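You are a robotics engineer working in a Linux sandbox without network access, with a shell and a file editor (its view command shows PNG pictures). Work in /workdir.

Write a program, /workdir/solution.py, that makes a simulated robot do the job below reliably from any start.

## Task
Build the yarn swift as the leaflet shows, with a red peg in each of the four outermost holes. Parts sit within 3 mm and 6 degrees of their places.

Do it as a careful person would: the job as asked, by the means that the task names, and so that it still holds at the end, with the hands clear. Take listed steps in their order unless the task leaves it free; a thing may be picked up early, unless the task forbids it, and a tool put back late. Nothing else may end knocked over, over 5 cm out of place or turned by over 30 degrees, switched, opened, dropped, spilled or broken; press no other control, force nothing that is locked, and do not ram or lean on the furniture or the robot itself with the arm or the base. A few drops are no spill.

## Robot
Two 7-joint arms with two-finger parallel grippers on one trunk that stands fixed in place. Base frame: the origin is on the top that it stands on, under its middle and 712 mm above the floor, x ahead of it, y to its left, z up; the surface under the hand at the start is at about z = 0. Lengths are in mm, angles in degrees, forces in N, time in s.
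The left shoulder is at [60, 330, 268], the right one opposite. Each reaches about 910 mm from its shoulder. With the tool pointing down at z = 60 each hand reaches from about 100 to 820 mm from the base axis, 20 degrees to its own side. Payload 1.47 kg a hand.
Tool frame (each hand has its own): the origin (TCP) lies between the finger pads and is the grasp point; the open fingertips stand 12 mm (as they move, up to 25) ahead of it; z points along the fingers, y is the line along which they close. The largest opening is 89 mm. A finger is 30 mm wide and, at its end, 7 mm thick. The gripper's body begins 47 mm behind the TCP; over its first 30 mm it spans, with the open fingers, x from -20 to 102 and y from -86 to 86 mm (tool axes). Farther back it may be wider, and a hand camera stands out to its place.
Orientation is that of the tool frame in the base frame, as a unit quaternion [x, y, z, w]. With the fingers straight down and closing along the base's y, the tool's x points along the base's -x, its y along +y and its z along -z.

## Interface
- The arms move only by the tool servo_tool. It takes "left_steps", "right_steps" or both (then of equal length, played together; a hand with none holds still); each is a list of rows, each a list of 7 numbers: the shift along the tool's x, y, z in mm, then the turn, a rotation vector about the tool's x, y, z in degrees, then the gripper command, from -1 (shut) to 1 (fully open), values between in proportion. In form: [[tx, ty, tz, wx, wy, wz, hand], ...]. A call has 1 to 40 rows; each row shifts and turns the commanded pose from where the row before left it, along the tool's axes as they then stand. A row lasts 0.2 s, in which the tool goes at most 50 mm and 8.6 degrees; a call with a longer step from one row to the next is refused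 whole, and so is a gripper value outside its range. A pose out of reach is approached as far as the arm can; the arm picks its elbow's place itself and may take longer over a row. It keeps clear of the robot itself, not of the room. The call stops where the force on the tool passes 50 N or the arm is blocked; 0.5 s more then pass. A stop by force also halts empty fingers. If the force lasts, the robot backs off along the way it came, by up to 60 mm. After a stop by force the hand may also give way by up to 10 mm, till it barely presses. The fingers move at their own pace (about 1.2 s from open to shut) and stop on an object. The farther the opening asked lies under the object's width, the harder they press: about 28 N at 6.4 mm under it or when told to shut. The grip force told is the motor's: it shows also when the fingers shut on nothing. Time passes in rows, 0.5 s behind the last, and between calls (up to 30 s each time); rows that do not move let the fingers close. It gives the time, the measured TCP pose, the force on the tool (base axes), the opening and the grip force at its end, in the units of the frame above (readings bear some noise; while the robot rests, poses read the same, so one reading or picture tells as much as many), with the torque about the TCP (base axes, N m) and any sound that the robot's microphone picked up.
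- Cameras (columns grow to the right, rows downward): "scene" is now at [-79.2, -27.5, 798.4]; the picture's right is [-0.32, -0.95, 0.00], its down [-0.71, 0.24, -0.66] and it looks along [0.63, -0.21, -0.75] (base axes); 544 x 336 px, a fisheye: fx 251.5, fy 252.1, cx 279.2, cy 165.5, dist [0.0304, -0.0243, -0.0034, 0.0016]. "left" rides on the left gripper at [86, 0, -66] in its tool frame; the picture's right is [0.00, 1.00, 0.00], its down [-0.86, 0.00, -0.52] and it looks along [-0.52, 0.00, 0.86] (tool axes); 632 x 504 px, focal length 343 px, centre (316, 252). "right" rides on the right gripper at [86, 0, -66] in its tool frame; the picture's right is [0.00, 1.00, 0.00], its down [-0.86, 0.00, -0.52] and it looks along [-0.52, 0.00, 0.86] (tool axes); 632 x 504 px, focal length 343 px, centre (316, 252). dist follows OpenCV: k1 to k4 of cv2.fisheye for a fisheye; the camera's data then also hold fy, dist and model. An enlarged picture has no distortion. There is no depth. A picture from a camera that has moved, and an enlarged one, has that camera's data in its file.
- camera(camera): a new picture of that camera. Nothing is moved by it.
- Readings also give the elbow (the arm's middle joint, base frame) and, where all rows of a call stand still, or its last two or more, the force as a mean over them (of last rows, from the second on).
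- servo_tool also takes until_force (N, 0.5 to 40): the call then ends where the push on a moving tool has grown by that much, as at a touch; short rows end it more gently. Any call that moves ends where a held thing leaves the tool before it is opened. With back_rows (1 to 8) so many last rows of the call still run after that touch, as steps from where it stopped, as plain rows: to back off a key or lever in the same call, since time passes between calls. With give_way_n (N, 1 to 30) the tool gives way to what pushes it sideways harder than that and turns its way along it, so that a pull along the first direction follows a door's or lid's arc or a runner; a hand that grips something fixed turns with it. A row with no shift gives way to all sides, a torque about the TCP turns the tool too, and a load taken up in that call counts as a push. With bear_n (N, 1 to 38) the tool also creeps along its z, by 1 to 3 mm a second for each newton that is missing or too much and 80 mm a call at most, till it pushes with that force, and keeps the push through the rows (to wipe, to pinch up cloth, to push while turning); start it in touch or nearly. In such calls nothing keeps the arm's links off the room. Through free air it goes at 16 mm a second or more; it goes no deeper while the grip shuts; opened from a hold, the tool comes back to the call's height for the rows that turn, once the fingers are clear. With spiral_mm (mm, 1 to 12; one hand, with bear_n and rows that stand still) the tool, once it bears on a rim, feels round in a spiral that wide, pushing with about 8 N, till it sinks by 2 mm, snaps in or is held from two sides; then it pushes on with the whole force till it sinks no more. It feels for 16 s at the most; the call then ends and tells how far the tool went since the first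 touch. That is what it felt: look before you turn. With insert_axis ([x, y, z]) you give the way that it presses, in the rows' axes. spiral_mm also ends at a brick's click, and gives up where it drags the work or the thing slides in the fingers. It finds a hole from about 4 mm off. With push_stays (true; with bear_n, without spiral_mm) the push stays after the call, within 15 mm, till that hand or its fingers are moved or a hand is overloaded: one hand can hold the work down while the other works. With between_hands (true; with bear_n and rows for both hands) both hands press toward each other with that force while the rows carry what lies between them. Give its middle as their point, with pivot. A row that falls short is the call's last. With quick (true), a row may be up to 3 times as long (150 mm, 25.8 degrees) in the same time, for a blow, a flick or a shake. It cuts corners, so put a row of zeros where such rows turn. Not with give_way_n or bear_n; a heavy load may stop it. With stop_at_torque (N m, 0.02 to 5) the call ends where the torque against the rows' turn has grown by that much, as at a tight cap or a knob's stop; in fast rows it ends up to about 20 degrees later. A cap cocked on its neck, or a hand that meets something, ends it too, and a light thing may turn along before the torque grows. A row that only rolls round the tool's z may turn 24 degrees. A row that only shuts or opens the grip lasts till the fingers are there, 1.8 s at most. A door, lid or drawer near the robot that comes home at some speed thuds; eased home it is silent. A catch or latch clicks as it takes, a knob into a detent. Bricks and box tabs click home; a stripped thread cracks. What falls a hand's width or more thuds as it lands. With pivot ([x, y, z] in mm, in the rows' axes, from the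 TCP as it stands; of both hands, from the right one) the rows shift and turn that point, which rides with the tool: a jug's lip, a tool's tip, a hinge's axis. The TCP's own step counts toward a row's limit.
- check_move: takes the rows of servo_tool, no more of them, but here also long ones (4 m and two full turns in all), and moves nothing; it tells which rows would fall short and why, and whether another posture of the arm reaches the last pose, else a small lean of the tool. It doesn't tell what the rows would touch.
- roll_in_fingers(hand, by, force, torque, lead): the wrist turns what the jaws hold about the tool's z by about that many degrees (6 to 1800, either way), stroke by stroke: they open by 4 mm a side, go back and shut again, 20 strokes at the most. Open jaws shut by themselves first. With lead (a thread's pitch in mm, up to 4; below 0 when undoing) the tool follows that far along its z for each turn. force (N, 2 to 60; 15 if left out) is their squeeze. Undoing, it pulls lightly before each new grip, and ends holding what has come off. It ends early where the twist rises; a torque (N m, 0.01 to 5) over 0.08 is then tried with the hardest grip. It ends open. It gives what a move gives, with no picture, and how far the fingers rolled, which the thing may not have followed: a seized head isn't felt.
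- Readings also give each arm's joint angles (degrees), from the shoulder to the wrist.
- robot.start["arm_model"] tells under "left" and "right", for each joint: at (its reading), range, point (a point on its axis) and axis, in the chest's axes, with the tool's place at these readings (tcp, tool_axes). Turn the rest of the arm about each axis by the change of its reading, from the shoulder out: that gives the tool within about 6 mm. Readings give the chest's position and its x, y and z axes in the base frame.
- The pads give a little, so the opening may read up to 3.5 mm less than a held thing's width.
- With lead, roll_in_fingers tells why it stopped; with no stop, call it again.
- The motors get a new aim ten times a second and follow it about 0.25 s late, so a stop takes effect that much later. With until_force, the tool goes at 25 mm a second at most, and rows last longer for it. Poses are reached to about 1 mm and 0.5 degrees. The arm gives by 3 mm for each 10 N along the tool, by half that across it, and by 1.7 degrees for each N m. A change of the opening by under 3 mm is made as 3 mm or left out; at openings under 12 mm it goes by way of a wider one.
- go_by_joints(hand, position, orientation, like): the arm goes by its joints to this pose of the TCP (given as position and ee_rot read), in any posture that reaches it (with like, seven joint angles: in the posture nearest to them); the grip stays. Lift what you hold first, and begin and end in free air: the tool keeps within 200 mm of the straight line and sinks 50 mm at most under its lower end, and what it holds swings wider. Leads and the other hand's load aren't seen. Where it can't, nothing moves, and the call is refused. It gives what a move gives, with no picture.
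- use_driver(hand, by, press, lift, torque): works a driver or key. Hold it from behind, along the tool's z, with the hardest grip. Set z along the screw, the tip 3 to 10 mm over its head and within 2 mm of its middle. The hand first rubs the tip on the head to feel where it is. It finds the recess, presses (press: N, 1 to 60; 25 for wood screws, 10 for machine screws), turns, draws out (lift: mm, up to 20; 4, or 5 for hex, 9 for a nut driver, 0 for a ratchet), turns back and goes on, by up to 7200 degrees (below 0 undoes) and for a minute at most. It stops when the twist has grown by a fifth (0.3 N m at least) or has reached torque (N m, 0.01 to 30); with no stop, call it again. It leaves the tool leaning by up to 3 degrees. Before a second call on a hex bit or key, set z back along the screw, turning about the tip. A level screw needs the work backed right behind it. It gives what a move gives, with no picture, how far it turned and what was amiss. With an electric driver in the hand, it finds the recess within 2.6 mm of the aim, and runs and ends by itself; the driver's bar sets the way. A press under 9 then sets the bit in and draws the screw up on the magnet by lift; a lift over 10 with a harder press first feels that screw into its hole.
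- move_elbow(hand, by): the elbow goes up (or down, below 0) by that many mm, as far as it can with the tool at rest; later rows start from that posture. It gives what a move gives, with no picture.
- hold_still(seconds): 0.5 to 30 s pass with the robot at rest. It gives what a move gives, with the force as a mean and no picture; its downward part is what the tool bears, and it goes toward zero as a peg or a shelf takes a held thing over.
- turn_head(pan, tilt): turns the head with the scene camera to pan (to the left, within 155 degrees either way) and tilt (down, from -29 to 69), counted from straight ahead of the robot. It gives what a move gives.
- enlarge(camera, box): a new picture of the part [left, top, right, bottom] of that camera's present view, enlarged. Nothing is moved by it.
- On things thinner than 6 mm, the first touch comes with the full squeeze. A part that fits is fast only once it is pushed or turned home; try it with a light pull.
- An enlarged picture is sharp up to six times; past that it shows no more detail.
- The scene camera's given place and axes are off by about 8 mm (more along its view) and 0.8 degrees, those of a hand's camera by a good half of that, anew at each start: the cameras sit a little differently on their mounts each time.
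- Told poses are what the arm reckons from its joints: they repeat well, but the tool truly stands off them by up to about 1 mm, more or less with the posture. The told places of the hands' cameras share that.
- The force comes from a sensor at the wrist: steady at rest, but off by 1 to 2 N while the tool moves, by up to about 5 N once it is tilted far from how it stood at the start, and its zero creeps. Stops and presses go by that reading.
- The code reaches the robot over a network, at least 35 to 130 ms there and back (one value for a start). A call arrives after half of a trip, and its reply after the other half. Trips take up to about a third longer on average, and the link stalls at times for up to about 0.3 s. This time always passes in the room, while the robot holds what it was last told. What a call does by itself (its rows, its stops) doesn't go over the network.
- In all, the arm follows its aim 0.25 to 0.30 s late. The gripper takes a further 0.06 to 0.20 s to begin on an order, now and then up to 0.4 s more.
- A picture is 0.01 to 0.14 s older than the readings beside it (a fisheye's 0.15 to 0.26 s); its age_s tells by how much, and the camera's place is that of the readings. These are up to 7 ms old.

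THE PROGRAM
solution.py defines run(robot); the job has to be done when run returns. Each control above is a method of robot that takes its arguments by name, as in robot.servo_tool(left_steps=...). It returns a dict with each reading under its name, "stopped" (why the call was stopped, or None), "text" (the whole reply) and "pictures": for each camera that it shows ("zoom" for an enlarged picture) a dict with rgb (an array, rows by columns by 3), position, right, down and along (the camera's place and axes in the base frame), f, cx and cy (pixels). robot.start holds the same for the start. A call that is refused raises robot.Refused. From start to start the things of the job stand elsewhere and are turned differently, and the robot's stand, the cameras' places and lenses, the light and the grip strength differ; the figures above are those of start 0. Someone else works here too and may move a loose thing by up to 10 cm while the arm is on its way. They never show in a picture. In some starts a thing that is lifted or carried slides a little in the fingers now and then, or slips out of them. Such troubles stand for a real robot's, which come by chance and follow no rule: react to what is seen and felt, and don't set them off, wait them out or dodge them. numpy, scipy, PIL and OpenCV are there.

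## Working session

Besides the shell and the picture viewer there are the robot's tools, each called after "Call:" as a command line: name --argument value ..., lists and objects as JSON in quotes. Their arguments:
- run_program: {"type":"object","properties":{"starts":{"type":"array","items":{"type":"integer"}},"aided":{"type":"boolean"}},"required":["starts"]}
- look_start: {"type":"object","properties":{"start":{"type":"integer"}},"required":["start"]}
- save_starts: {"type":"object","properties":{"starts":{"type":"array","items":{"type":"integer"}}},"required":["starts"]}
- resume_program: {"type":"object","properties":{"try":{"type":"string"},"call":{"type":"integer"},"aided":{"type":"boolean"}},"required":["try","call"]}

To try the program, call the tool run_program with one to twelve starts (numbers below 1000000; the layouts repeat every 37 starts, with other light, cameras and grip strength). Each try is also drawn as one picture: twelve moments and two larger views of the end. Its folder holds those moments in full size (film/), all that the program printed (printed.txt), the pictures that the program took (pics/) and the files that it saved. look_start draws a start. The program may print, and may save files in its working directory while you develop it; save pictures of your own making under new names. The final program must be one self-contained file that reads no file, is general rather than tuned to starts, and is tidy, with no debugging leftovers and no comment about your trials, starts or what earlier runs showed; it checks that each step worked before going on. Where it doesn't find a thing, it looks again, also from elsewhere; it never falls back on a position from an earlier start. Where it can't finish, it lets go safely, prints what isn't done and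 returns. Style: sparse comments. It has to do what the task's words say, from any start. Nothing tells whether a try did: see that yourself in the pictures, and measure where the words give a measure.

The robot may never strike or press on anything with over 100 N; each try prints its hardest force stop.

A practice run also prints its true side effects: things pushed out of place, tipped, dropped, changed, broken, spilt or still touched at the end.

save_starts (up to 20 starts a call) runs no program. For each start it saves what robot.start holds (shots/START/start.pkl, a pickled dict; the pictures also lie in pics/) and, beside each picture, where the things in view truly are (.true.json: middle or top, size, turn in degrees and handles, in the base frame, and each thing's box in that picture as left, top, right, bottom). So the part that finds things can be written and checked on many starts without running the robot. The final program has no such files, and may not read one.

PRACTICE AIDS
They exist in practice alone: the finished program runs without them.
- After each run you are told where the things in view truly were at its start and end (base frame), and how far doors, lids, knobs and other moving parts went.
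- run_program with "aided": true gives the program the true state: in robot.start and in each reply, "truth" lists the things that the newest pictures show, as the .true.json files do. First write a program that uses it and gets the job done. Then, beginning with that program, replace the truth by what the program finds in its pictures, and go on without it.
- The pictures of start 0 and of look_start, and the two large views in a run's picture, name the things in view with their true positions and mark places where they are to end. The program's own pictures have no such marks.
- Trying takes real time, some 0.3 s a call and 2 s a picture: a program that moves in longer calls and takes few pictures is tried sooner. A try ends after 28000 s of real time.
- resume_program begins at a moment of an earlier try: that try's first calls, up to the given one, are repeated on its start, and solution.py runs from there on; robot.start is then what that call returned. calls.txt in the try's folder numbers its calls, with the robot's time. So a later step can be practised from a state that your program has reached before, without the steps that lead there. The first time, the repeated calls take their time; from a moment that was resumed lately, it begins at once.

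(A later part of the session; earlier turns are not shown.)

View /tmp/m196.png

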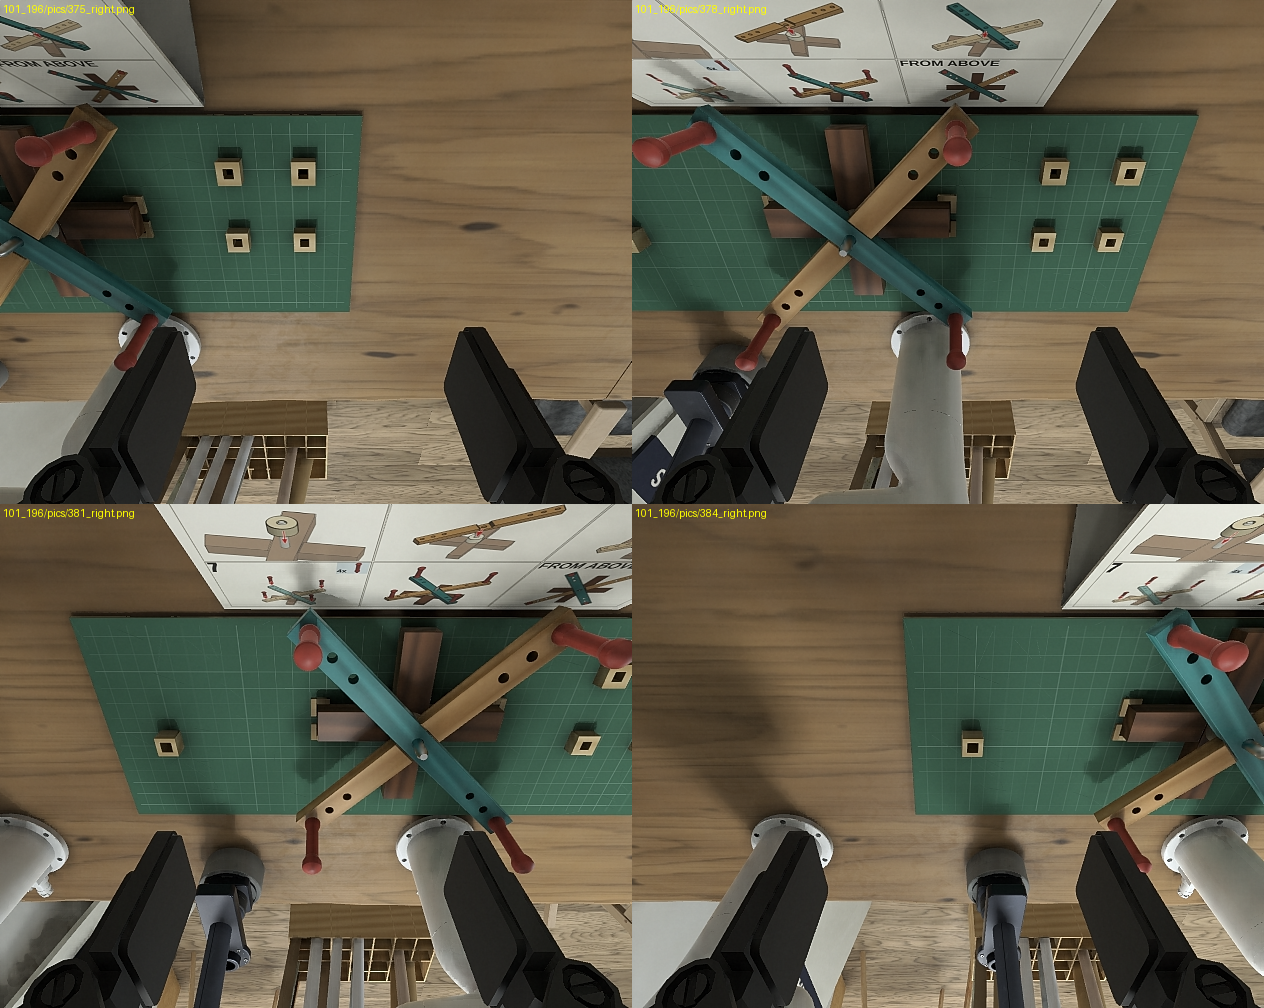

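View /workdir/keep/101_191/film.png

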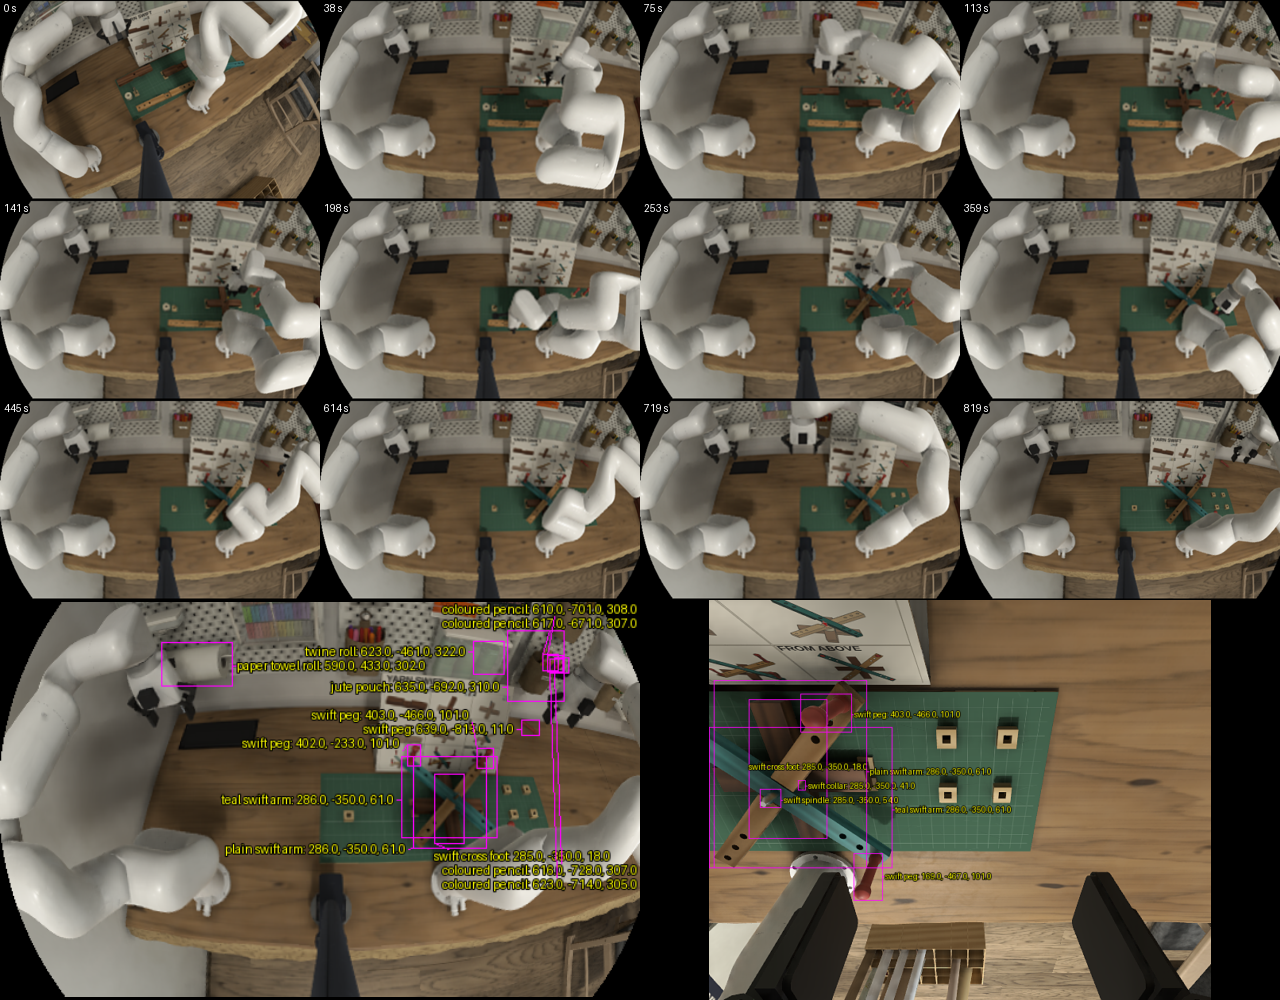

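```bash
cd /workdir && wc -l src/* && cat src/h_job.py
```

```text
  130 src/a_geometry.py
  170 src/b_shapes.py
  176 src/c_vision.py
  173 src/d_search.py
  201 src/e_arm.py
  455 src/f_bench.py
  561 src/g_handle.py
  185 src/h_job.py
   14 src/z_run.py
 2065 total


# ---------------------------------------------------------------- the job

class Job(Handler):
    def open_seats(self):
        """The seats that are to be filled next. The teal arm gets both its pegs first."""
        done, pegs = self.steps_done(), self.stands[0].pose[:3, 3]
        if done < len(self.stack):
            return [self.stack[done]]
        holes = [hole for hole in self.holes if not self.is_filled(hole)]
        return sorted((hole for hole in holes if hole.base is holes[-1].base),
                      key=lambda hole: -norm(hole.pose[:3, 3] - pegs))

    def room_for(self, seat):
        """The space that has to be free for a seat; for a bar, down to the mat."""
        pose = seat.pose if seat.base is self.foot or self.steps_done() > 3 else (
            self.stack[3].pose @ seat.offset)
        l, w, h = seat.shape.half
        return box((-l, l), (-w, w), (-h + 8 if seat.shape.is_round else -60, 100)).moved(pose)

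    def free_stands(self, part):
        return [stand for stand in self.stands if stand.shape is part.shape
                and not any(stand.is_near(other) for other in self.parts if other is not self.held)]

    def free_spots(self, part):
        """Seats where a part can lie out of the way with the same side up, the best first."""
        shape, up = part.shape, part.pose[2, :3]
        if shape in PINS and is_upright(part.pose):
            return self.free_stands(part)
        if shape.is_round:
            rest = turn(y=0 if is_upright(part.pose) else 90)
        else:
            rest = turn(x=90 * round(heading(up[::-1]) / 90))
        body = apply(rest, shape.body)
        places = np.array([shift(x, y) @ turn(z=yaw) for x in range(-110, 111, 22)
                           for y in range(-520, 521, 26) for yaw in range(0, 360, 30)])
        points = apply(places, body[::len(body) // 50 | 1])
        over_mat = (np.abs(points[..., :2]) < (150, 390)).all(-1).mean(1)
        places[:, 2, 3] = MAT_TOP * (over_mat > 0) - body[:, 2].min()
        poses = self.board @ places @ rest
        points = apply(poses, shape.body[::len(body) // 50 | 1])
        taken = self.obstacles(part) + [self.room_for(seat) for seat in self.stack]
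        room = np.min([solid.distance(points).min(1) for solid in taken], 0)
        reach = norm(poses[:, :3, 3] - self.arm.base)
        scores = (np.minimum(room, 70 if shape.is_round else 45)
                  - norm(poses[:, :3, 3] - part.centre) / 25
                  - np.maximum(0, np.maximum(240 - reach, reach - 600)) / 2)
        scores[(room < 10) | (over_mat > 0) & (over_mat < 0.8)] = -np.inf
        spots = []
        while len(spots) < 16 and np.isfinite(scores.max()):
            best = scores.argmax()
            spots.append(Seat(shape, None, poses[best]))
            scores[norm(points - points[best]).max(1) < 50] = -np.inf
        return spots

    def set_aside(self, part):
        note('set aside', part.name)  #D
        return self.transfer(part, self.free_spots(part))

    def clear_round(self, solids, margin, but):
        """Sets aside a loose part that lies within the margin of the solids, if there is one."""
        return any(self.set_aside(other) for other in self.loose_parts()
                   if other is not but and other.pose is not None
                   and not self.is_mounted(other)
                   and not is_clear([other.pose], other.shape.body, solids, margin))

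    def uncover(self, part):
        """Takes off the pegs and the arms to get at a part that was seen under them before."""
        def is_under(pose):
            room = [self.room_for(seat) for seat in self.stack[3:]]
            return pose[2, 3] < 48 and not is_clear([pose], part.shape.body, room, 90)

        bars = self.built_parts()[4:6]
        seen = any(shape is part.shape and is_under(pose) for shape, pose in self.false_finds)
        if not (bars and seen and self.undoings < 2 and (part.pose is None or is_under(part.pose))):
            return False
        print(f"Taking the arms off again to get at a {part.name}")
        self.undoings += 1
        self.setbacks, self.false_finds = 0, []
        if all(map(self.set_aside, sum(sorted(map(self.pegs_in, bars), key=len), []))):
            while bars and self.set_aside(bars.pop()):
                self.take_stock(self.survey())
                if part.pose is not None and (self.set_aside(part) or self.drag(part)):
                    break
        return True

    def hunt(self, part):
        """Looks for a part from other sides, and beyond the ends of the board."""
        for x, spin, span in ((115, None, 600), (-10, 75, 450), (-10, -75, 450), (115, None, 250)):
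            self.take_stock(self.survey(x, spin, span))
            if part.pose is not None:
                return True
        self.hunted_in_vain.append(part)
        return False

    def fill(self, seats):
        """Does one thing toward filling one of the seats; tells whether there was any to do."""
        def urgency(part):
            if part.pose is None:
                return 4 if part in self.hunted_in_vain else -1
            return (2 * (not any(seat.is_near(part) for seat in seats))
                    + any(stand.is_near(part) for stand in self.stands))

        self.ease_shoulder()
        wanted = [part for part in self.loose_parts() if part.shape is seats[0].shape]
        for part in sorted(wanted, key=urgency):
            note('=====', part.name)  #D
            if part.pose is None:
                is_first_hunt = part not in self.hunted_in_vain
                return self.hunt(part) or self.uncover(part) or is_first_hunt
            room = [self.room_for(seats[0])]
            if (self.clear_round(room, 4, part)
                    or self.transfer(part, seats)
                    or self.turn_over(part) and (self.transfer(part, seats) or self.set_aside(part))
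                    or self.clear_round(part.solids, 40, part)
                    or self.clear_round(room, 30, part)
                    or self.set_aside(part)
                    or self.drag(part)
                    or self.uncover(part)):
                return True
            if not self.doubt(part.shape, part.pose):
                self.forget(part)
                return True
        return False

    def set_down(self):
        """Puts the held part back in a stand or on a free spot."""
        self.close_look(None, apply(self.arm.pose, self.in_hand[:3, 3]))
        part, grip = self.held, inv(self.in_hand)
        for _, seat in sorted(self.puts(grip, self.free_spots(part)), key=lambda put: put[0])[:60]:
            if self.has_room(part, seat, grip, self.width) and self.carry(seat):
                return self.insert(seat)

    def free_hand(self):
        """Lets go of whatever is held, gently, and takes the hand up."""
        arm = self.arm
        with suppress(Trouble):
            self.dismiss_helper()
        with suppress(Trouble):
            if self.is_holding():
                self.set_down()
        with suppress(Trouble):
            if self.is_holding():
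                arm.move([lifted(arm.pose, 25 - arm.pose[2, 3])], stride=4, touch=3)
        self.held = None
        if arm.grip_command == -1:
            arm.set_fingers(arm.opening + 12)
        for _ in range(2):
            with suppress(Trouble):
                arm.move([lifted(arm.pose, max(0, 220 - arm.pose[2, 3]))], stride=20)
                arm.raise_elbow()
                return

    def look_again(self):
        for x in (115, 80, 20):
            self.free_hand()
            with suppress(Trouble):
                return self.take_stock(self.survey(x))
        raise Trouble("the board can't be looked over")

    def build(self):
        """Works until a fresh look shows all seats filled, or nothing more can be tried."""
        fresh, built = True, 0
        for _ in range(70):
            seats = self.open_seats()
            before, built = built, len(self.built_parts())
            self.setbacks = 0 if built > before else self.setbacks + 1
            if self.setbacks > 14:
                break
            try:
                if seats and self.fill(seats):
                    fresh = False
                    continue
                if fresh:
                    return
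            except Trouble as trouble:
                print(f"Looking again: {trouble}")
                note('TROUBLE', trouble)  #D
            self.look_again()
            fresh = True
        raise Trouble("too many attempts have failed")

    def undone(self):
        return [part.name for part in self.loose_parts()] if self.parts else ["all parts"]
```

```bash
cd /workdir && cat src/g_handle.py
```

```text
# ---------------------------------------------------------------- handling

HOVER = 30
RESTING = 1.3  # a gap under a peg's shoulder that can't be told from none
FINGER_ROOM = ((24, 8), (12, 6), (12, 3), (7, 1.5), (4, 1))  # spare opening, margin; best first

Plan = namedtuple("Plan", "grip width spare way_out seat")


def is_upright(pose):
    return abs(pose[2, 2]) > 0.7


def grips(shape, pose):
    """Ways to hold a shape as it lies: cost, tool pose and the width between the fingers."""
    axes, leans, rolls = pose[:3, :3], (0, 15, 30, -15, -30), (0,)

    def pinch(origin, along, yaw, pitch, width, depth):
        corner = np.clip(pitch / 3, -15, 15)
        rise = (15 - abs(corner)) * abs(np.sin(np.radians(pitch)))
        return (origin @ tool_pose((along, 0, rise - depth), yaw, pitch)
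                @ shift(-corner, 0, -finger_reach(width)))

    if shape.is_round and abs(axes[2, 2]) > 0.5:
        origin = pose @ turn(x=0 if axes[2, 2] > 0 else 180)
        width = 2 * shape.half[0]
        for yaw, pitch in itertools.product(range(0, 360, 15), leans):
            if shape is COLLAR:
                yield abs(pitch) / 8, pinch(origin, 0, yaw, pitch, width, 7), width
            else:
                yield abs(pitch) / 8, origin @ tool_pose((0, 0, 33), yaw, pitch), width
        if abs(axes[2, 2]) > 0.9:
            return
    if shape.is_round:
        along, across = axes[:, 2], unit(np.cross(UP, axes[:, 2]))
        width, height = 2 * shape.half[0], shape.half[0]
        spots = (0,) if shape is COLLAR else (26, -47, *range(-40, 47, 12))
        leans, gaps, rolls = leans + (45, -45), (1.5, height - 2.5), (0, 8, -8, 15, -15, 23, -23)
    else:
        k = 1 if abs(axes[2, 1]) < abs(axes[2, 2]) else 2
        along, across = axes[:, 0], axes[:, k] * np.sign(np.cross(axes[:, 0], axes[:, k])[2])
        width, height = 2 * shape.half[k], shape.half[3 - k]
        spots = [side * (shape.half[1] + d) for d in range(23, int(0.7 * shape.half[0]), 15)
                 for side in (-1, 1)]
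        gaps = (2.5, 6, height)
    origin = frame(np.column_stack([along, across, np.cross(along, across)]), pose[:3, 3])
    for spot, yaw, pitch, gap in itertools.product(spots, (0, 180), leans, gaps):
        if shape is PEG:
            width = 2 * np.interp(spot + np.arange(-15, 16), *shape.profile.T[::-1]).max()
        depth = min(height - gaps[0], height - gap + abs(pitch) / 12)
        for roll in rolls if gap == gaps[-1] else (0,):
            yield (abs(pitch) / 6 + abs(roll) / 4 + abs(abs(spot) - abs(spots[0])) / 8 + gap / 2,
                   pinch(origin @ turn(x=roll), spot, yaw, pitch, width, depth), width)


def strokes(shape, pose):
    """Ways to move a shape under the shut fingers: its shift, theirs, and where they may press.

    A corner of the fingertips draws it along; a pin is moved sideways by rolling it under them.
    """
    def press(spot, yaw, pitch, corner):
        top = apply(pose, shape.axis * shape.half * spot)
        top[2] = body[norm((body - top)[:, :2]) < 12, 2].max()
        return tool_pose(top, yaw, pitch) @ shift(-corner, 0, -finger_reach(0))

    body, along = apply(pose, shape.body), heading(pose[:3, :3] @ shape.axis)
    corners = [press(spot, yaw, pitch, pitch / 2)
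               for pitch in (30, -30) for spot in (0, 0.5, -0.5) for yaw in range(0, 360, 20)]
    for aside in range(0, 360, 90 if shape in PINS else 15):
        way = apply(turn(z=along + aside), X)
        if shape in PINS and aside % 180:
            for run in (22, 15, 10, 7):
                rolled = run * shape.half[0] / np.interp(0, *shape.profile.T[::-1])
                yield way * rolled + 3 * UP, way * (rolled + run), [
                    shift(*way * (13 - run)) @ press(0.1, heading(way) + yaw, 0, 0)
                    for yaw in (*range(-50, 51, 10), *range(130, 231, 10))]
        else:
            yield from ((way * distance, way * distance, corners) for distance in (30, 70, 140))


def alike(shape):
    """The turns after which a shape looks the same."""
    flips = (0, 180) if shape is COLLAR else (0,)
    return [turn(z=spin) @ turn(x=flip)
            for spin in range(0, 360, 15 if shape.is_round else 180) for flip in flips]


class Handler(Bench):
    """Takes parts and puts them into seats."""

    def load(self, part, grip, width, sag=15):
        """The hand and the part in it, also where it would be after sliding down."""
        body = apply(inv(grip), part.shape.body)
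        return np.vstack([hand_points(width), body, body[::3] + sag * Z])

    def puts(self, grip, seats):
        """For a grip: cost and seat of each way round in which the part can be put down."""
        for rank, seat in enumerate(seats):
            pose = seat.pose
            for symmetry in alike(seat.shape):
                put = pose @ symmetry @ grip
                if angle(put[:3, 2], -UP) < 33 and abs(put[2, 1]) < 0.15:
                    cost = rank / 2 + self.arm.strain(put) + 20 * abs(put[2, 1])
                    if np.isfinite(cost):
                        yield cost, seat.turned(symmetry)

    def has_room(self, part, seat, grip, width, margin=5.0):
        way, hand = column(seat.pose @ grip, seat.depth + HOVER), hand_points(width + 7 + margin)
        return (is_clear(way, hand, self.things(part) + self.ground + seat.beside, 0.5)
                and is_clear(way, hand, self.fixtures + self.keep_out, margin))

    def way_out(self, part, pick, width):
        """Shifts that free a part: upward, and aside first if anything is over it."""
        body, load = part.shape.body, self.load(part, inv(part.pose) @ pick, width, 0)
        things, fixed = self.things(part), self.fixtures + self.keep_out
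        rise = 25 + next((z for z in range(5, 120, 5)
                          if is_clear([lifted(part.pose, z)], body, things + self.ground, 2)), 5)
        if self.is_mounted(part):
            out = shift(*part.pose[:3, 2] * part.pose[2, 2] * 15)
            return [out, lifted(out, rise - 15)]
        up = column(lifted(pick, 10), 150)
        if is_clear(up, load, fixed, 5) and is_clear(up, load, things, -1.5):
            return [shift(z=rise)]
        for margin, distance, slope, spare, direction in itertools.product(
                (1, -2), (15, 30, 60, 100, 150), (0, 0.6), (3, 0), range(0, 360, 30)):
            aside = apply(turn(z=direction), (1, 0, slope)) * distance
            slide = [shift(*aside * t + 4 * UP) @ pick for t in np.linspace(0.3, 1, 6)]
            if (is_clear(slide, load, things + fixed, margin + spare)
                    and is_clear(column(lifted(slide[-1], 10), 150), load, things + fixed, 5)
                    and np.isfinite(self.arm.strain(slide[-1]))):
                return [shift(z=4), shift(*aside + 4 * UP), shift(*aside + rise * UP)]
        return None

    def jitter(self):
        """A chance cost that keeps a choice which fails from being made over and over."""
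        return 3 * max(0, self.setbacks - 1) * RANDOM.random()

    def picks(self, part, pose):
        """Cost, tool pose, width and spare opening of each grip that has room if a part lies so."""
        solids = [s for s in self.obstacles(part) + self.helping if s is not self.leaflet_edge]
        for cost, pick, width in grips(part.shape, pose):
            cost += self.arm.strain(pick) + self.jitter()
            if np.isfinite(cost) and is_clear([pick], hand_points(width), self.ground + solids, 0):
                way_in = [backed(pick, distance) for distance in range(0, 81, 16)]
                for cramp, (spare, margin) in enumerate(FINGER_ROOM):
                    hand = hand_points(width + spare)
                    # As a last resort, a fingertip may nudge the leaflet back a little.
                    nudge = max(0, margin - self.leaflet_edge.distance(apply(pick, hand)).min())
                    if (nudge <= 8 * (cramp == len(FINGER_ROOM) - 1)
                            and is_clear([pick], hand, self.ground, 0)
                            and is_clear(way_in, hand, solids, margin)):
                        yield cost + 1.5 * cramp + 3 * nudge, pick, width, spare
                        break

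    def plan(self, part, seats):
        """A grip and a seat such that the arm can take the part and put it there."""
        arm, picks, options = self.arm, list(self.picks(part, part.pose)), []
        for n, (cost, pick, _, _) in enumerate(picks):
            grip, spin = inv(part.pose) @ pick, arm.to_polar(pick)[3]
            for put_cost, seat in self.puts(grip, seats):
                spinning = abs(arm.to_polar(seat.pose @ grip)[3] - spin) / 150
                options.append((cost + put_cost + spinning, n, seat))
        failures = np.zeros(len(picks))
        for _, n, seat in sorted(options, key=lambda option: option[0]):
            _, pick, width, spare = picks[n]
            grip = inv(part.pose) @ pick
            if failures[n] >= 4 or not self.has_room(part, seat, grip, width):
                continue
            way_out = self.way_out(part, pick, width)
            approach = way_out and next(self.free_routes(backed(pick, 80), width + spare), None)
            carry = approach and next(self.routes(
                way_out[-1] @ pick, lifted(seat.pose @ grip, seat.depth + HOVER),
                self.load(part, grip, width), self.obstacles(part)), None)
            if carry and arm.can_follow(approach, [pick], carry, [seat.pose @ grip]):
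                note('plan', part.name, '%.1f' % picks[n][0], failures.sum(), spare, way_out[-1][:3, 3], arm.to_polar(pick), arm.to_polar(seat.pose @ grip), 'z %.0f' % carry[0][2, 3])  #D
                return Plan(grip, width, spare, way_out, seat)
            failures[n] += 1 if approach and arm.can_follow(approach, [pick]) else 4
            if np.count_nonzero(failures) > 30:
                break
        note('no plan', part.name, len(picks), len(options), failures.sum())  #D
        return None

    def take(self, part, plan):
        arm, views = self.arm, []
        arm.set_fingers(plan.width + plan.spare)
        if not self.go(backed(part.pose @ plan.grip, 80)):
            raise Trouble(f"there is no way to the {part.name}")
        doubtful = not part.shape.is_round or part.shape is SPINDLE and not is_upright(part.pose)
        for distance in (40, 0):
            views.append(arm.look())
            views.append(arm.zoom(views[-1], part.centre, 55))
            if not (self.locate(part, [part.pose], views)
                    and support([(views[-2], part.shape, part.pose, self.hiding(part))]) > 0.5
                    or self.helping):
                self.forget(part)
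                raise Trouble(f"the {part.name} isn't where it was seen")
            pick, top = part.pose @ plan.grip, part.pose[:, 2]
            if doubtful and not distance and not self.helping and self.reversals < 2:
                self.locate(part, [part.pose, part.pose @ turn(x=180)], views[1::2])
                if top @ part.pose[:, 2] < 0:
                    self.reversals += 1
                    raise Trouble(f"the {part.name} lies the other way up")
            arm.move([backed(pick, distance + 38), backed(pick, distance)], stride=5, touch=6)
            if arm.pose[2, 3] > pick[2, 3] + distance + 3:
                raise Trouble(f"the fingers met something above the {part.name}")
        arm.shut(plan.width)
        self.reversals = 0
        note('shut', arm.opening, plan.width, moved(part.pose @ plan.grip, arm.pose))  #D
        self.held, self.width, self.in_hand = part, arm.opening, inv(arm.pose) @ part.pose
        self.in_hand[1, 3] = 0
        self.dismiss_helper()
        way_out = [step @ arm.pose for step in plan.way_out]
        if any(hole.is_near(part, 30, 20, 42) for hole in self.holes):
            arm.move(way_out[:1], stride=1)
        arm.move(way_out, stride=10)
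        self.close_look(None, apply(arm.pose, self.in_hand[:3, 3]))

    def is_holding(self):
        return self.held is not None and self.arm.opening > self.width - 8

    def measure_held(self, views):
        """Sees how the part sits in the fingers, in which it may have slid or swung."""
        part, tool = self.held, self.arm.pose
        if not self.is_holding():
            raise Trouble(f"the {part.name} slipped out of the fingers")
        pads = tool @ shift(z=finger_reach(self.width) - 10)
        play = 1.5 if part.shape.is_round else 0.4
        sigma = (3, 0.5, 3, play, 4, play)
        part.pose = tool @ self.in_hand
        slid = [shift(z=-drop) @ pads @ turn(y=swing) @ inv(pads) @ part.pose
                for drop in (0, 7, 14, 21, 28, -7) for swing in range(-28, 29, 7)]
        unmoved = support([(view, part.shape, part.pose, self.hiding(part)) for view in views])
        # The spindle mirrors what is near it, so only a clearly better fit means that it moved.
        least = max(ENOUGH, unmoved + (0.07 if part.shape is SPINDLE else -0.02))
        share = self.locate(part, [part.pose], views, sigma, pads, least) or unmoved
        if share < SURE and not (self.locate(part, slid + [part.pose], views, sigma, pads, least)
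                                 or share > ENOUGH):
            raise Trouble(f"the {part.name} can't be made out in the fingers")
        self.in_hand = inv(tool) @ part.pose

    def measure_swift(self, base, views):
        """Measures the feet, then the arms, which turn and rock; tells whether the base is seen."""
        built = self.built_parts()
        stages = [(built[:2], built, (1, 1, 0.5, 0, 0, 0.1 if built[4:] else 0.3)),
                  (built[4:], built[4:], (1.5, 1.5, 0.3, 1, 1, 1.5))]
        for bar in sorted(built[4:6], key=lambda bar: bar is base) if built[5:] else ():
            group = [bar] + self.pegs_in(bar)
            stages.append((group, group, (0.5, 0.5, 0.3, 0.5, 2, 1)))
        for group, movers, sigma in stages:
            if group:
                items = [(part.shape, part.pose, self.hiding(part)) for part in group]
                share, motion = fit(items, views, level(group[0].pose), sigma)
                note('swift', group[0].name, len(group), '%.2f' % share, moved(group[0].pose, motion @ group[0].pose), truth(group[0], motion @ group[0].pose))  #D
                for part in movers if share > ENOUGH else ():
                    part.pose = motion @ part.pose
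        return share > FAINT

    def close_look(self, base, point):
        """Measures the held part and its base in the same pictures; tells if the base was seen."""
        view = self.arm.look()
        views = [view, self.arm.zoom(view, point, 55)]
        self.measure_held(views)
        return base is None or self.measure_swift(base, views)

    def carry(self, seat):
        part, grip = self.held, inv(self.in_hand)
        return self.travel(self.routes(self.arm.pose, lifted(seat.pose @ grip, seat.depth + HOVER),
                                       self.load(part, grip, self.width), self.obstacles(part)),
                           [seat.pose @ grip], 30)
< truncated lines 272-273 >
...gn(self, seat):
        """Brings the held part to just above the mouth of its seat."""
        part, arm = self.held, self.arm
        bottom = -Z * part.shape.half[2]
        for attempt in range(9):
            if not self.close_look(seat.base, apply(seat.pose, bottom) + UP * (seat.depth + 15)):
                raise Trouble("the swift isn't as it was seen")
            goal = lifted(seat.pose, seat.depth + 4)
            if seat.base and part.shape in THREADED:
                goal[:2, 3] = apply(self.spindle.pose, Z * SPINDLE.half[2])[:2]
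            error = apply(goal, bottom) - apply(part.pose, bottom)
            askew = norm(untwist(goal @ inv(part.pose))[3:])
            note('align', error, '%.1f' % askew)  #D
            if norm(error[:2]) < 0.5 + 0.1 * attempt and abs(error[2]) < 1.5 and askew < 1.2:
                return
            if not self.has_room(part, seat, inv(self.in_hand), self.width, 0):
                raise Trouble(f"the {part.name} sits too far askew in the fingers")
            target = goal @ inv(self.in_hand)
            if arm.move([lifted(target, max(6, -error[2])), target], stride=4, touch=8):
                arm.move([lifted(arm.pose, 15)], stride=8)
        raise Trouble(f"the {part.name} can't be lined up")

    def shoulder_gap(self, seat):
        """How far a peg has still to go into its hole; infinite unless it is straight in it."""
        peg = self.held
        if not self.close_look(seat.base, seat.pose[:3, 3] - 20 * UP):
            return np.inf
        eye, mouth = apply(inv(peg.pose), [(self.arm.pose @ CAMERA_MOUNT)[:3, 3], apply(
            seat.base.pose @ seat.offset, PEG_SHOULDER * Z)])
        # A second measure of the mouth: where the line of sight to it meets the peg's axis.
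        sight = mouth - eye
        met = eye - sight * (eye[:2] @ sight[:2]) / (sight[:2] @ sight[:2])
        gap = PEG_SHOULDER - (met[2] + mouth[2]) / 2
        note('gap %.1f (%.1f) z %.1f miss %.1f off %.1f' % (gap, PEG_SHOULDER - met[2], peg.centre[2], norm(met[:2]), norm(mouth[:2])), truth(peg, peg.pose))  #D
        is_in = norm(met[:2]) < 1.4 and norm(mouth[:2]) < 2.5 and gap < seat.depth - 2
        return gap if is_in and angle(peg.pose[:3, 2], UP) < 2.2 else np.inf

    def drop_to(self, height):
        """How far the held part's middle is above a height."""
        return (self.arm.pose @ self.in_hand)[2, 3] - height

    def zigzag(self, seat, start, end):
        """Takes the held peg from one height to another, swaying so that its arm doesn't cling."""
        drops = self.drop_to(np.linspace(start, end, max(5, int(abs(end - start) / 0.3))))
        left = np.arange(len(drops))[::-1]
        sways = np.minimum(1.6, 0.35 * left) * (-1) ** left
        outward = seat.base.pose[:3, 0] * np.sign(seat.offset[0, 3])
        self.arm.move([shift(*sway * outward - drop * UP) @ self.arm.pose
                       for sway, drop in zip(sways, drops)], 1.5, touch=5)

    def gap_at(self, seat, height):
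        for tolerance in (0.3, 0.5, 0.6, 0.7):
            if abs(self.drop_to(height)) > tolerance:
                self.arm.move([lifted(self.arm.pose, -0.85 * self.drop_to(height))], 1.5, touch=5)
        return self.shoulder_gap(seat)

    def settle(self, seat, resting):
        """Lowers an entered peg; tells whether its shoulder came to rest on the arm."""
        rest = self.true_place(seat)[2, 3] - 0.35
        gap = self.gap_at(seat, rest)
        if resting < gap < np.inf:
            self.zigzag(seat, rest + 0.5, rest)
            gap = self.gap_at(seat, rest)
        if resting < gap < np.inf:
            gap = self.gap_at(seat, rest - 0.8)
        return gap < resting + 0.2

    def lower_peg(self, seat, resting):
        """Works a peg into its hole until its shoulder just rests, or else out again.

        The arms tip at the least push, and if they rock they throw the pegs out.
        """
        mouth = seat.pose[2, 3] + seat.depth
        self.zigzag(seat, mouth + 2, mouth - 6)
        if self.shoulder_gap(seat) < np.inf:
            self.straighten(seat)
            if self.settle(seat, resting):
                return True
        self.zigzag(seat, self.held.centre[2], mouth + 1)
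        return False

    def lower(self, seat, attempt):
        """Lowers the held part until it rests; tells whether it went into its seat."""
        part, arm = self.held, self.arm
        if seat.base and part.shape is PEG:
            return self.lower_peg(seat, RESTING + 0.4 * attempt)
        end = shift(*self.true_place(seat)[:3, 3] - 1.5 * UP - part.centre) @ arm.pose
        touched = arm.move([end], stride=2, touch=5)
        for way in (X, -X, Y, -Y, 2 * X, -2 * X, 2 * Y, -2 * Y):
            left = arm.pose[2, 3] - end[2, 3]
            if not touched or left < 3.5 or not seat.depth:
                break
            aside = shift(*seat.pose[:3, :3] @ way * 0.8) @ end
            touched = arm.move([lifted(aside, left), lifted(aside, left - 3), end], 2, touch=7)
        self.close_look(seat.base, seat.pose[:3, 3] - UP * part.shape.half[2] / 2)
        note('lowered', touched, arm.pose[:3, 3] - end[:3, 3], untwist(inv(seat.pose) @ part.pose))  #D
        return seat.is_near(part, 4, 5)

    def true_place(self, seat):
        """A seat's pose if the spindle stands straight and the arms lie as in the leaflet."""
        if seat.base is None:
            return seat.pose
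        hub = lifted(level(self.foot.pose), JIG[2, 3] - self.foot.centre[2])
        yaw = 45 * round(heading((inv(hub) @ seat.base.pose)[:, 0]) / 45)
        return hub @ shift(z=ARM_HEIGHT * (seat.base is not self.foot)) @ turn(z=yaw) @ seat.offset

    def straighten(self, seat):
        """Draws the entered part, and with it the spindle and the arms, over its true place."""
        part, arm, hub = self.held, self.arm, self.foot.centre
        is_last = self.loose_parts() == [part]
        slack = 6 if part.shape is PEG and not is_last else 1
        for _ in range(3):
            place, rotor = self.true_place(seat), self.built_parts()[4:]
            error = (place[:3, 3] - part.centre) * (1, 1, 0)
            swing = 0 if part.shape.is_round else heading((place @ inv(level(part.pose)))[:, 0])
            path = [shift(*error) @ swung(part.centre, swing) @ arm.pose]
            for bar in rotor[:2] if is_last else ():
                lag = wrap(heading(bar.pose[:, 0]) - heading(self.stack[3].pose[:, 0]), 90)
                note('lag', bar.name, '%.2f' % lag)  #D
                if bar is not seat.base and abs(lag) > 0.5:
                    path.insert(0, swung(hub, -np.sign(lag) * LAP_PLAY) @ path[0])
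            note('straighten', error, '%.2f' % swing)  #D
            if norm(error) < slack and abs(swing) < 0.3 and len(path) == 1 or not is_clear(
                    path, hand_points(self.width + 12), self.fixtures + self.keep_out, 1):
                return
            arm.move(path, stride=1.5, touch=4)
            if norm(error) > 4 and part.shape is PEG:
                swing = heading(place[:3, 3] - hub) - heading(part.centre - hub)
            for other in rotor if abs(swing) > LAP_PLAY else ():
                other.pose = swung(hub, swing) @ other.pose
            self.close_look(seat.base, place[:3, 3])

    def swing_hand(self, *swings):
        """Turns the hand round the held part's axis, by the first of the swings that has room."""
        part, arm = self.held, self.arm
        for swing in swings:
            path = [swung(part.centre, swing * t) @ arm.pose for t in (0.5, 1)]
            if (np.isfinite(arm.strain(path[-1]))
                    and is_clear(path, hand_points(self.width + 12), self.obstacles(part), 0.5)):
                arm.move(path, stride=3, touch=8)
                return

    def turn_collar(self):
        """Feels with a second grip where the collar's corners are, and turns them under the arms.

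        It looks round but has eight flats, and over a flat the teal arm rests tilted.
        """
        arm, width = self.arm, 2 * COLLAR.half[0]
        felt = [(heading(arm.pose[:, 1]), arm.opening)]
        arm.set_fingers(width + 10)
        self.swing_hand(11, -11)
        arm.shut(width)
        self.in_hand = inv(arm.pose) @ self.held.pose
        felt.append((heading(arm.pose[:, 1]), arm.opening))
        ways, openings = np.transpose(felt)
        corner = min(range(45), key=lambda yaw: norm(
            width * np.cos(np.radians(wrap(ways - yaw, 45))) - openings))
        swing = wrap(heading(self.stack[3].pose[:, 0]) - corner, 45)
        note('felt', np.array(felt).ravel(), corner, '%.1f' % swing, truth(self.held, self.held.pose))  #D
        self.swing_hand(swing, swing - 45 * np.sign(swing))

    def release(self):
        part, self.held = self.held, None
        self.arm.set_fingers(self.arm.opening + 12)
        self.arm.move([lifted(self.arm.pose, 60)], stride=15)
        return part

    def insert(self, seat):
        """Puts the part that hovers over its seat into it, and sees that it stays there."""
        part, arm = self.held, self.arm
        for attempt in range(3):
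            self.align(seat)
            above = lifted(arm.pose, 5)
            if self.lower(seat, attempt):
                break
            arm.move([above], stride=2)
        else:
            raise Trouble(f"the {part.name} doesn't go in")
        if seat.base and part.shape is COLLAR:
            self.turn_collar()
        if seat.base and part.shape in THREADED:
            self.straighten(seat)
        self.release()
        view = arm.look()
        views = [view, arm.zoom(view, part.centre, 60)]
        if seat.base:
            self.measure_swift(seat.base, views)
        if not self.locate(part, [seat.pose], views):
            part.pose = None
            raise Trouble(f"the {part.name} isn't where it was put")
        if seat.base and part.shape in (COLLAR, PLAIN_ARM):
            self.track(self.spindle, views)

    def fetch(self, part, plan):
        self.take(part, plan)
        if not self.carry(plan.seat):
            raise Trouble(f"there is no way for the {part.name}")

    def transfer(self, part, seats):
        """Moves a part into one of the seats; tells whether there was a way to try."""
        plan = self.plan(part, seats)
        if plan:
            self.fetch(part, plan)
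            self.insert(plan.seat)
            self.arm.raise_elbow()
        return plan is not None

    def drags(self, part):
        """Paths on which the shut fingers bring a part to where it has more grips."""
        solids, options = self.obstacles(part) + self.ground, []
        for motion, stroke, presses in strokes(part.shape, part.pose):
            places = [shift(*motion * t) @ part.pose for t in np.linspace(0.2, 1, 9)]
            if is_clear(places, part.shape.body, solids, -3):
                count = len(list(itertools.islice(self.picks(part, places[-1]), 30)))
                if count > 1:
                    cost = abs(norm(motion) - 30) / 30 - count / 6 + self.jitter()
                    options.append((cost, stroke, presses))
        for _, stroke, presses in sorted(options, key=lambda option: option[0]):
            paths = (column(press, 80)[::-1]
                     + [shift(*stroke * t) @ press for t in np.linspace(0, 1, 12)]
                     + column(shift(*stroke) @ press, 80) for press in presses)
            yield from itertools.islice(
                (path for path in paths if max(map(self.arm.strain, path[::6])) < 8
                 and is_clear(path, hand_points(0), solids, 1)), 0, 12, 4)

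    def drag(self, part):
        """Draws a part out of a corner; tells whether there was a way to try."""
        arm = self.arm
        for path in itertools.islice(self.drags(part), 10):
            arm.set_fingers(0)
            if self.travel(self.free_routes(path[0], 0), path, 45):
                note('drag', part.name, arm.to_polar(path[0]), moved(path[0], path[-1]))  #D
                if arm.move([lifted(path[0], -50), lifted(path[0], -86)], stride=3, touch=4):
                    arm.move([arm.pose] * 5 + [path[-1] @ inv(path[0]) @ arm.pose], stride=1.5,
                             bear_n=6, insert_axis=(-arm.pose[2, :3]).tolist())
                arm.move([lifted(arm.pose, 80)], stride=15)
                self.take_stock(self.survey())
                return True
        return False

    def station(self, roll=0, radius=555, height=230, lean=90):
        """Where the other hand holds a part: level, and pointing along the mat."""
        azimuth = -65 * np.sign(self.idle.base[1])
        return self.idle.from_polar((azimuth, radius, height, 0, 0, -lean)) @ turn(z=roll)

    def helper_path(self):
        midway = self.station(0, 400, 300, 45)
        return (self.idle.sweep(self.parked, midway)[::2]
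                + self.idle.sweep(midway, self.station(0, 510))[::2])

    def dismiss_helper(self):
        if self.helping:
            helper, self.helping = self.idle, []
            helper.set_fingers(50)
            helper.move([helper.pose @ shift(z=-45)], stride=15)
            helper.move(self.helper_path()[::-1])

    def hand_over(self, seat, before, after):
        """Gives the hovering part to the other hand, which then rolls it over."""
        part, arm, helper = self.held, self.arm, self.idle
        self.close_look(None, seat.pose[:3, 3] + HOVER * UP)
        if not self.has_room(part, seat, inv(self.in_hand), self.width, 0):
            raise Trouble(f"the {part.name} sits too far askew in the fingers")
        arm.move([seat.pose @ inv(self.in_hand)], stride=10)
        self.helping = hand_solids(self.station(after), 25)
        helper.set_fingers(50)
        helper.move(self.helper_path() + [self.station(before, 510)])
        helper.move([self.station(before)], stride=5, touch=10)
        helper.shut(2 * part.shape.half.min())
        self.release()
        arm.move([lifted(arm.pose, 70)])
        helper.move([self.station(0), self.station(after)])
        part.pose = self.station(after) @ inv(self.station(before)) @ seat.pose

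    def turn_over(self, part):
        """Leaves a part right way up in the other hand; tells whether there was a way to try."""
        is_pin = part.shape in PINS
        upright = level(self.station() @ turn(y=-90)) @ (
            shift(12, 0, 28) if is_pin else shift(part.shape.half[0] - 10))
        for before, after in itertools.permutations((0, 90, -90), 2):
            if part.shape is not COLLAR and is_pin == (after == 0):
                offered = self.station(before) @ inv(self.station(after)) @ upright
                plan = self.plan(part, [Seat(part.shape, None, offered, 0,
                                             hand_solids(self.station(before), 50))])
                if plan:
                    self.fetch(part, plan)
                    self.hand_over(plan.seat, before, after)
                    return True
        return False
```

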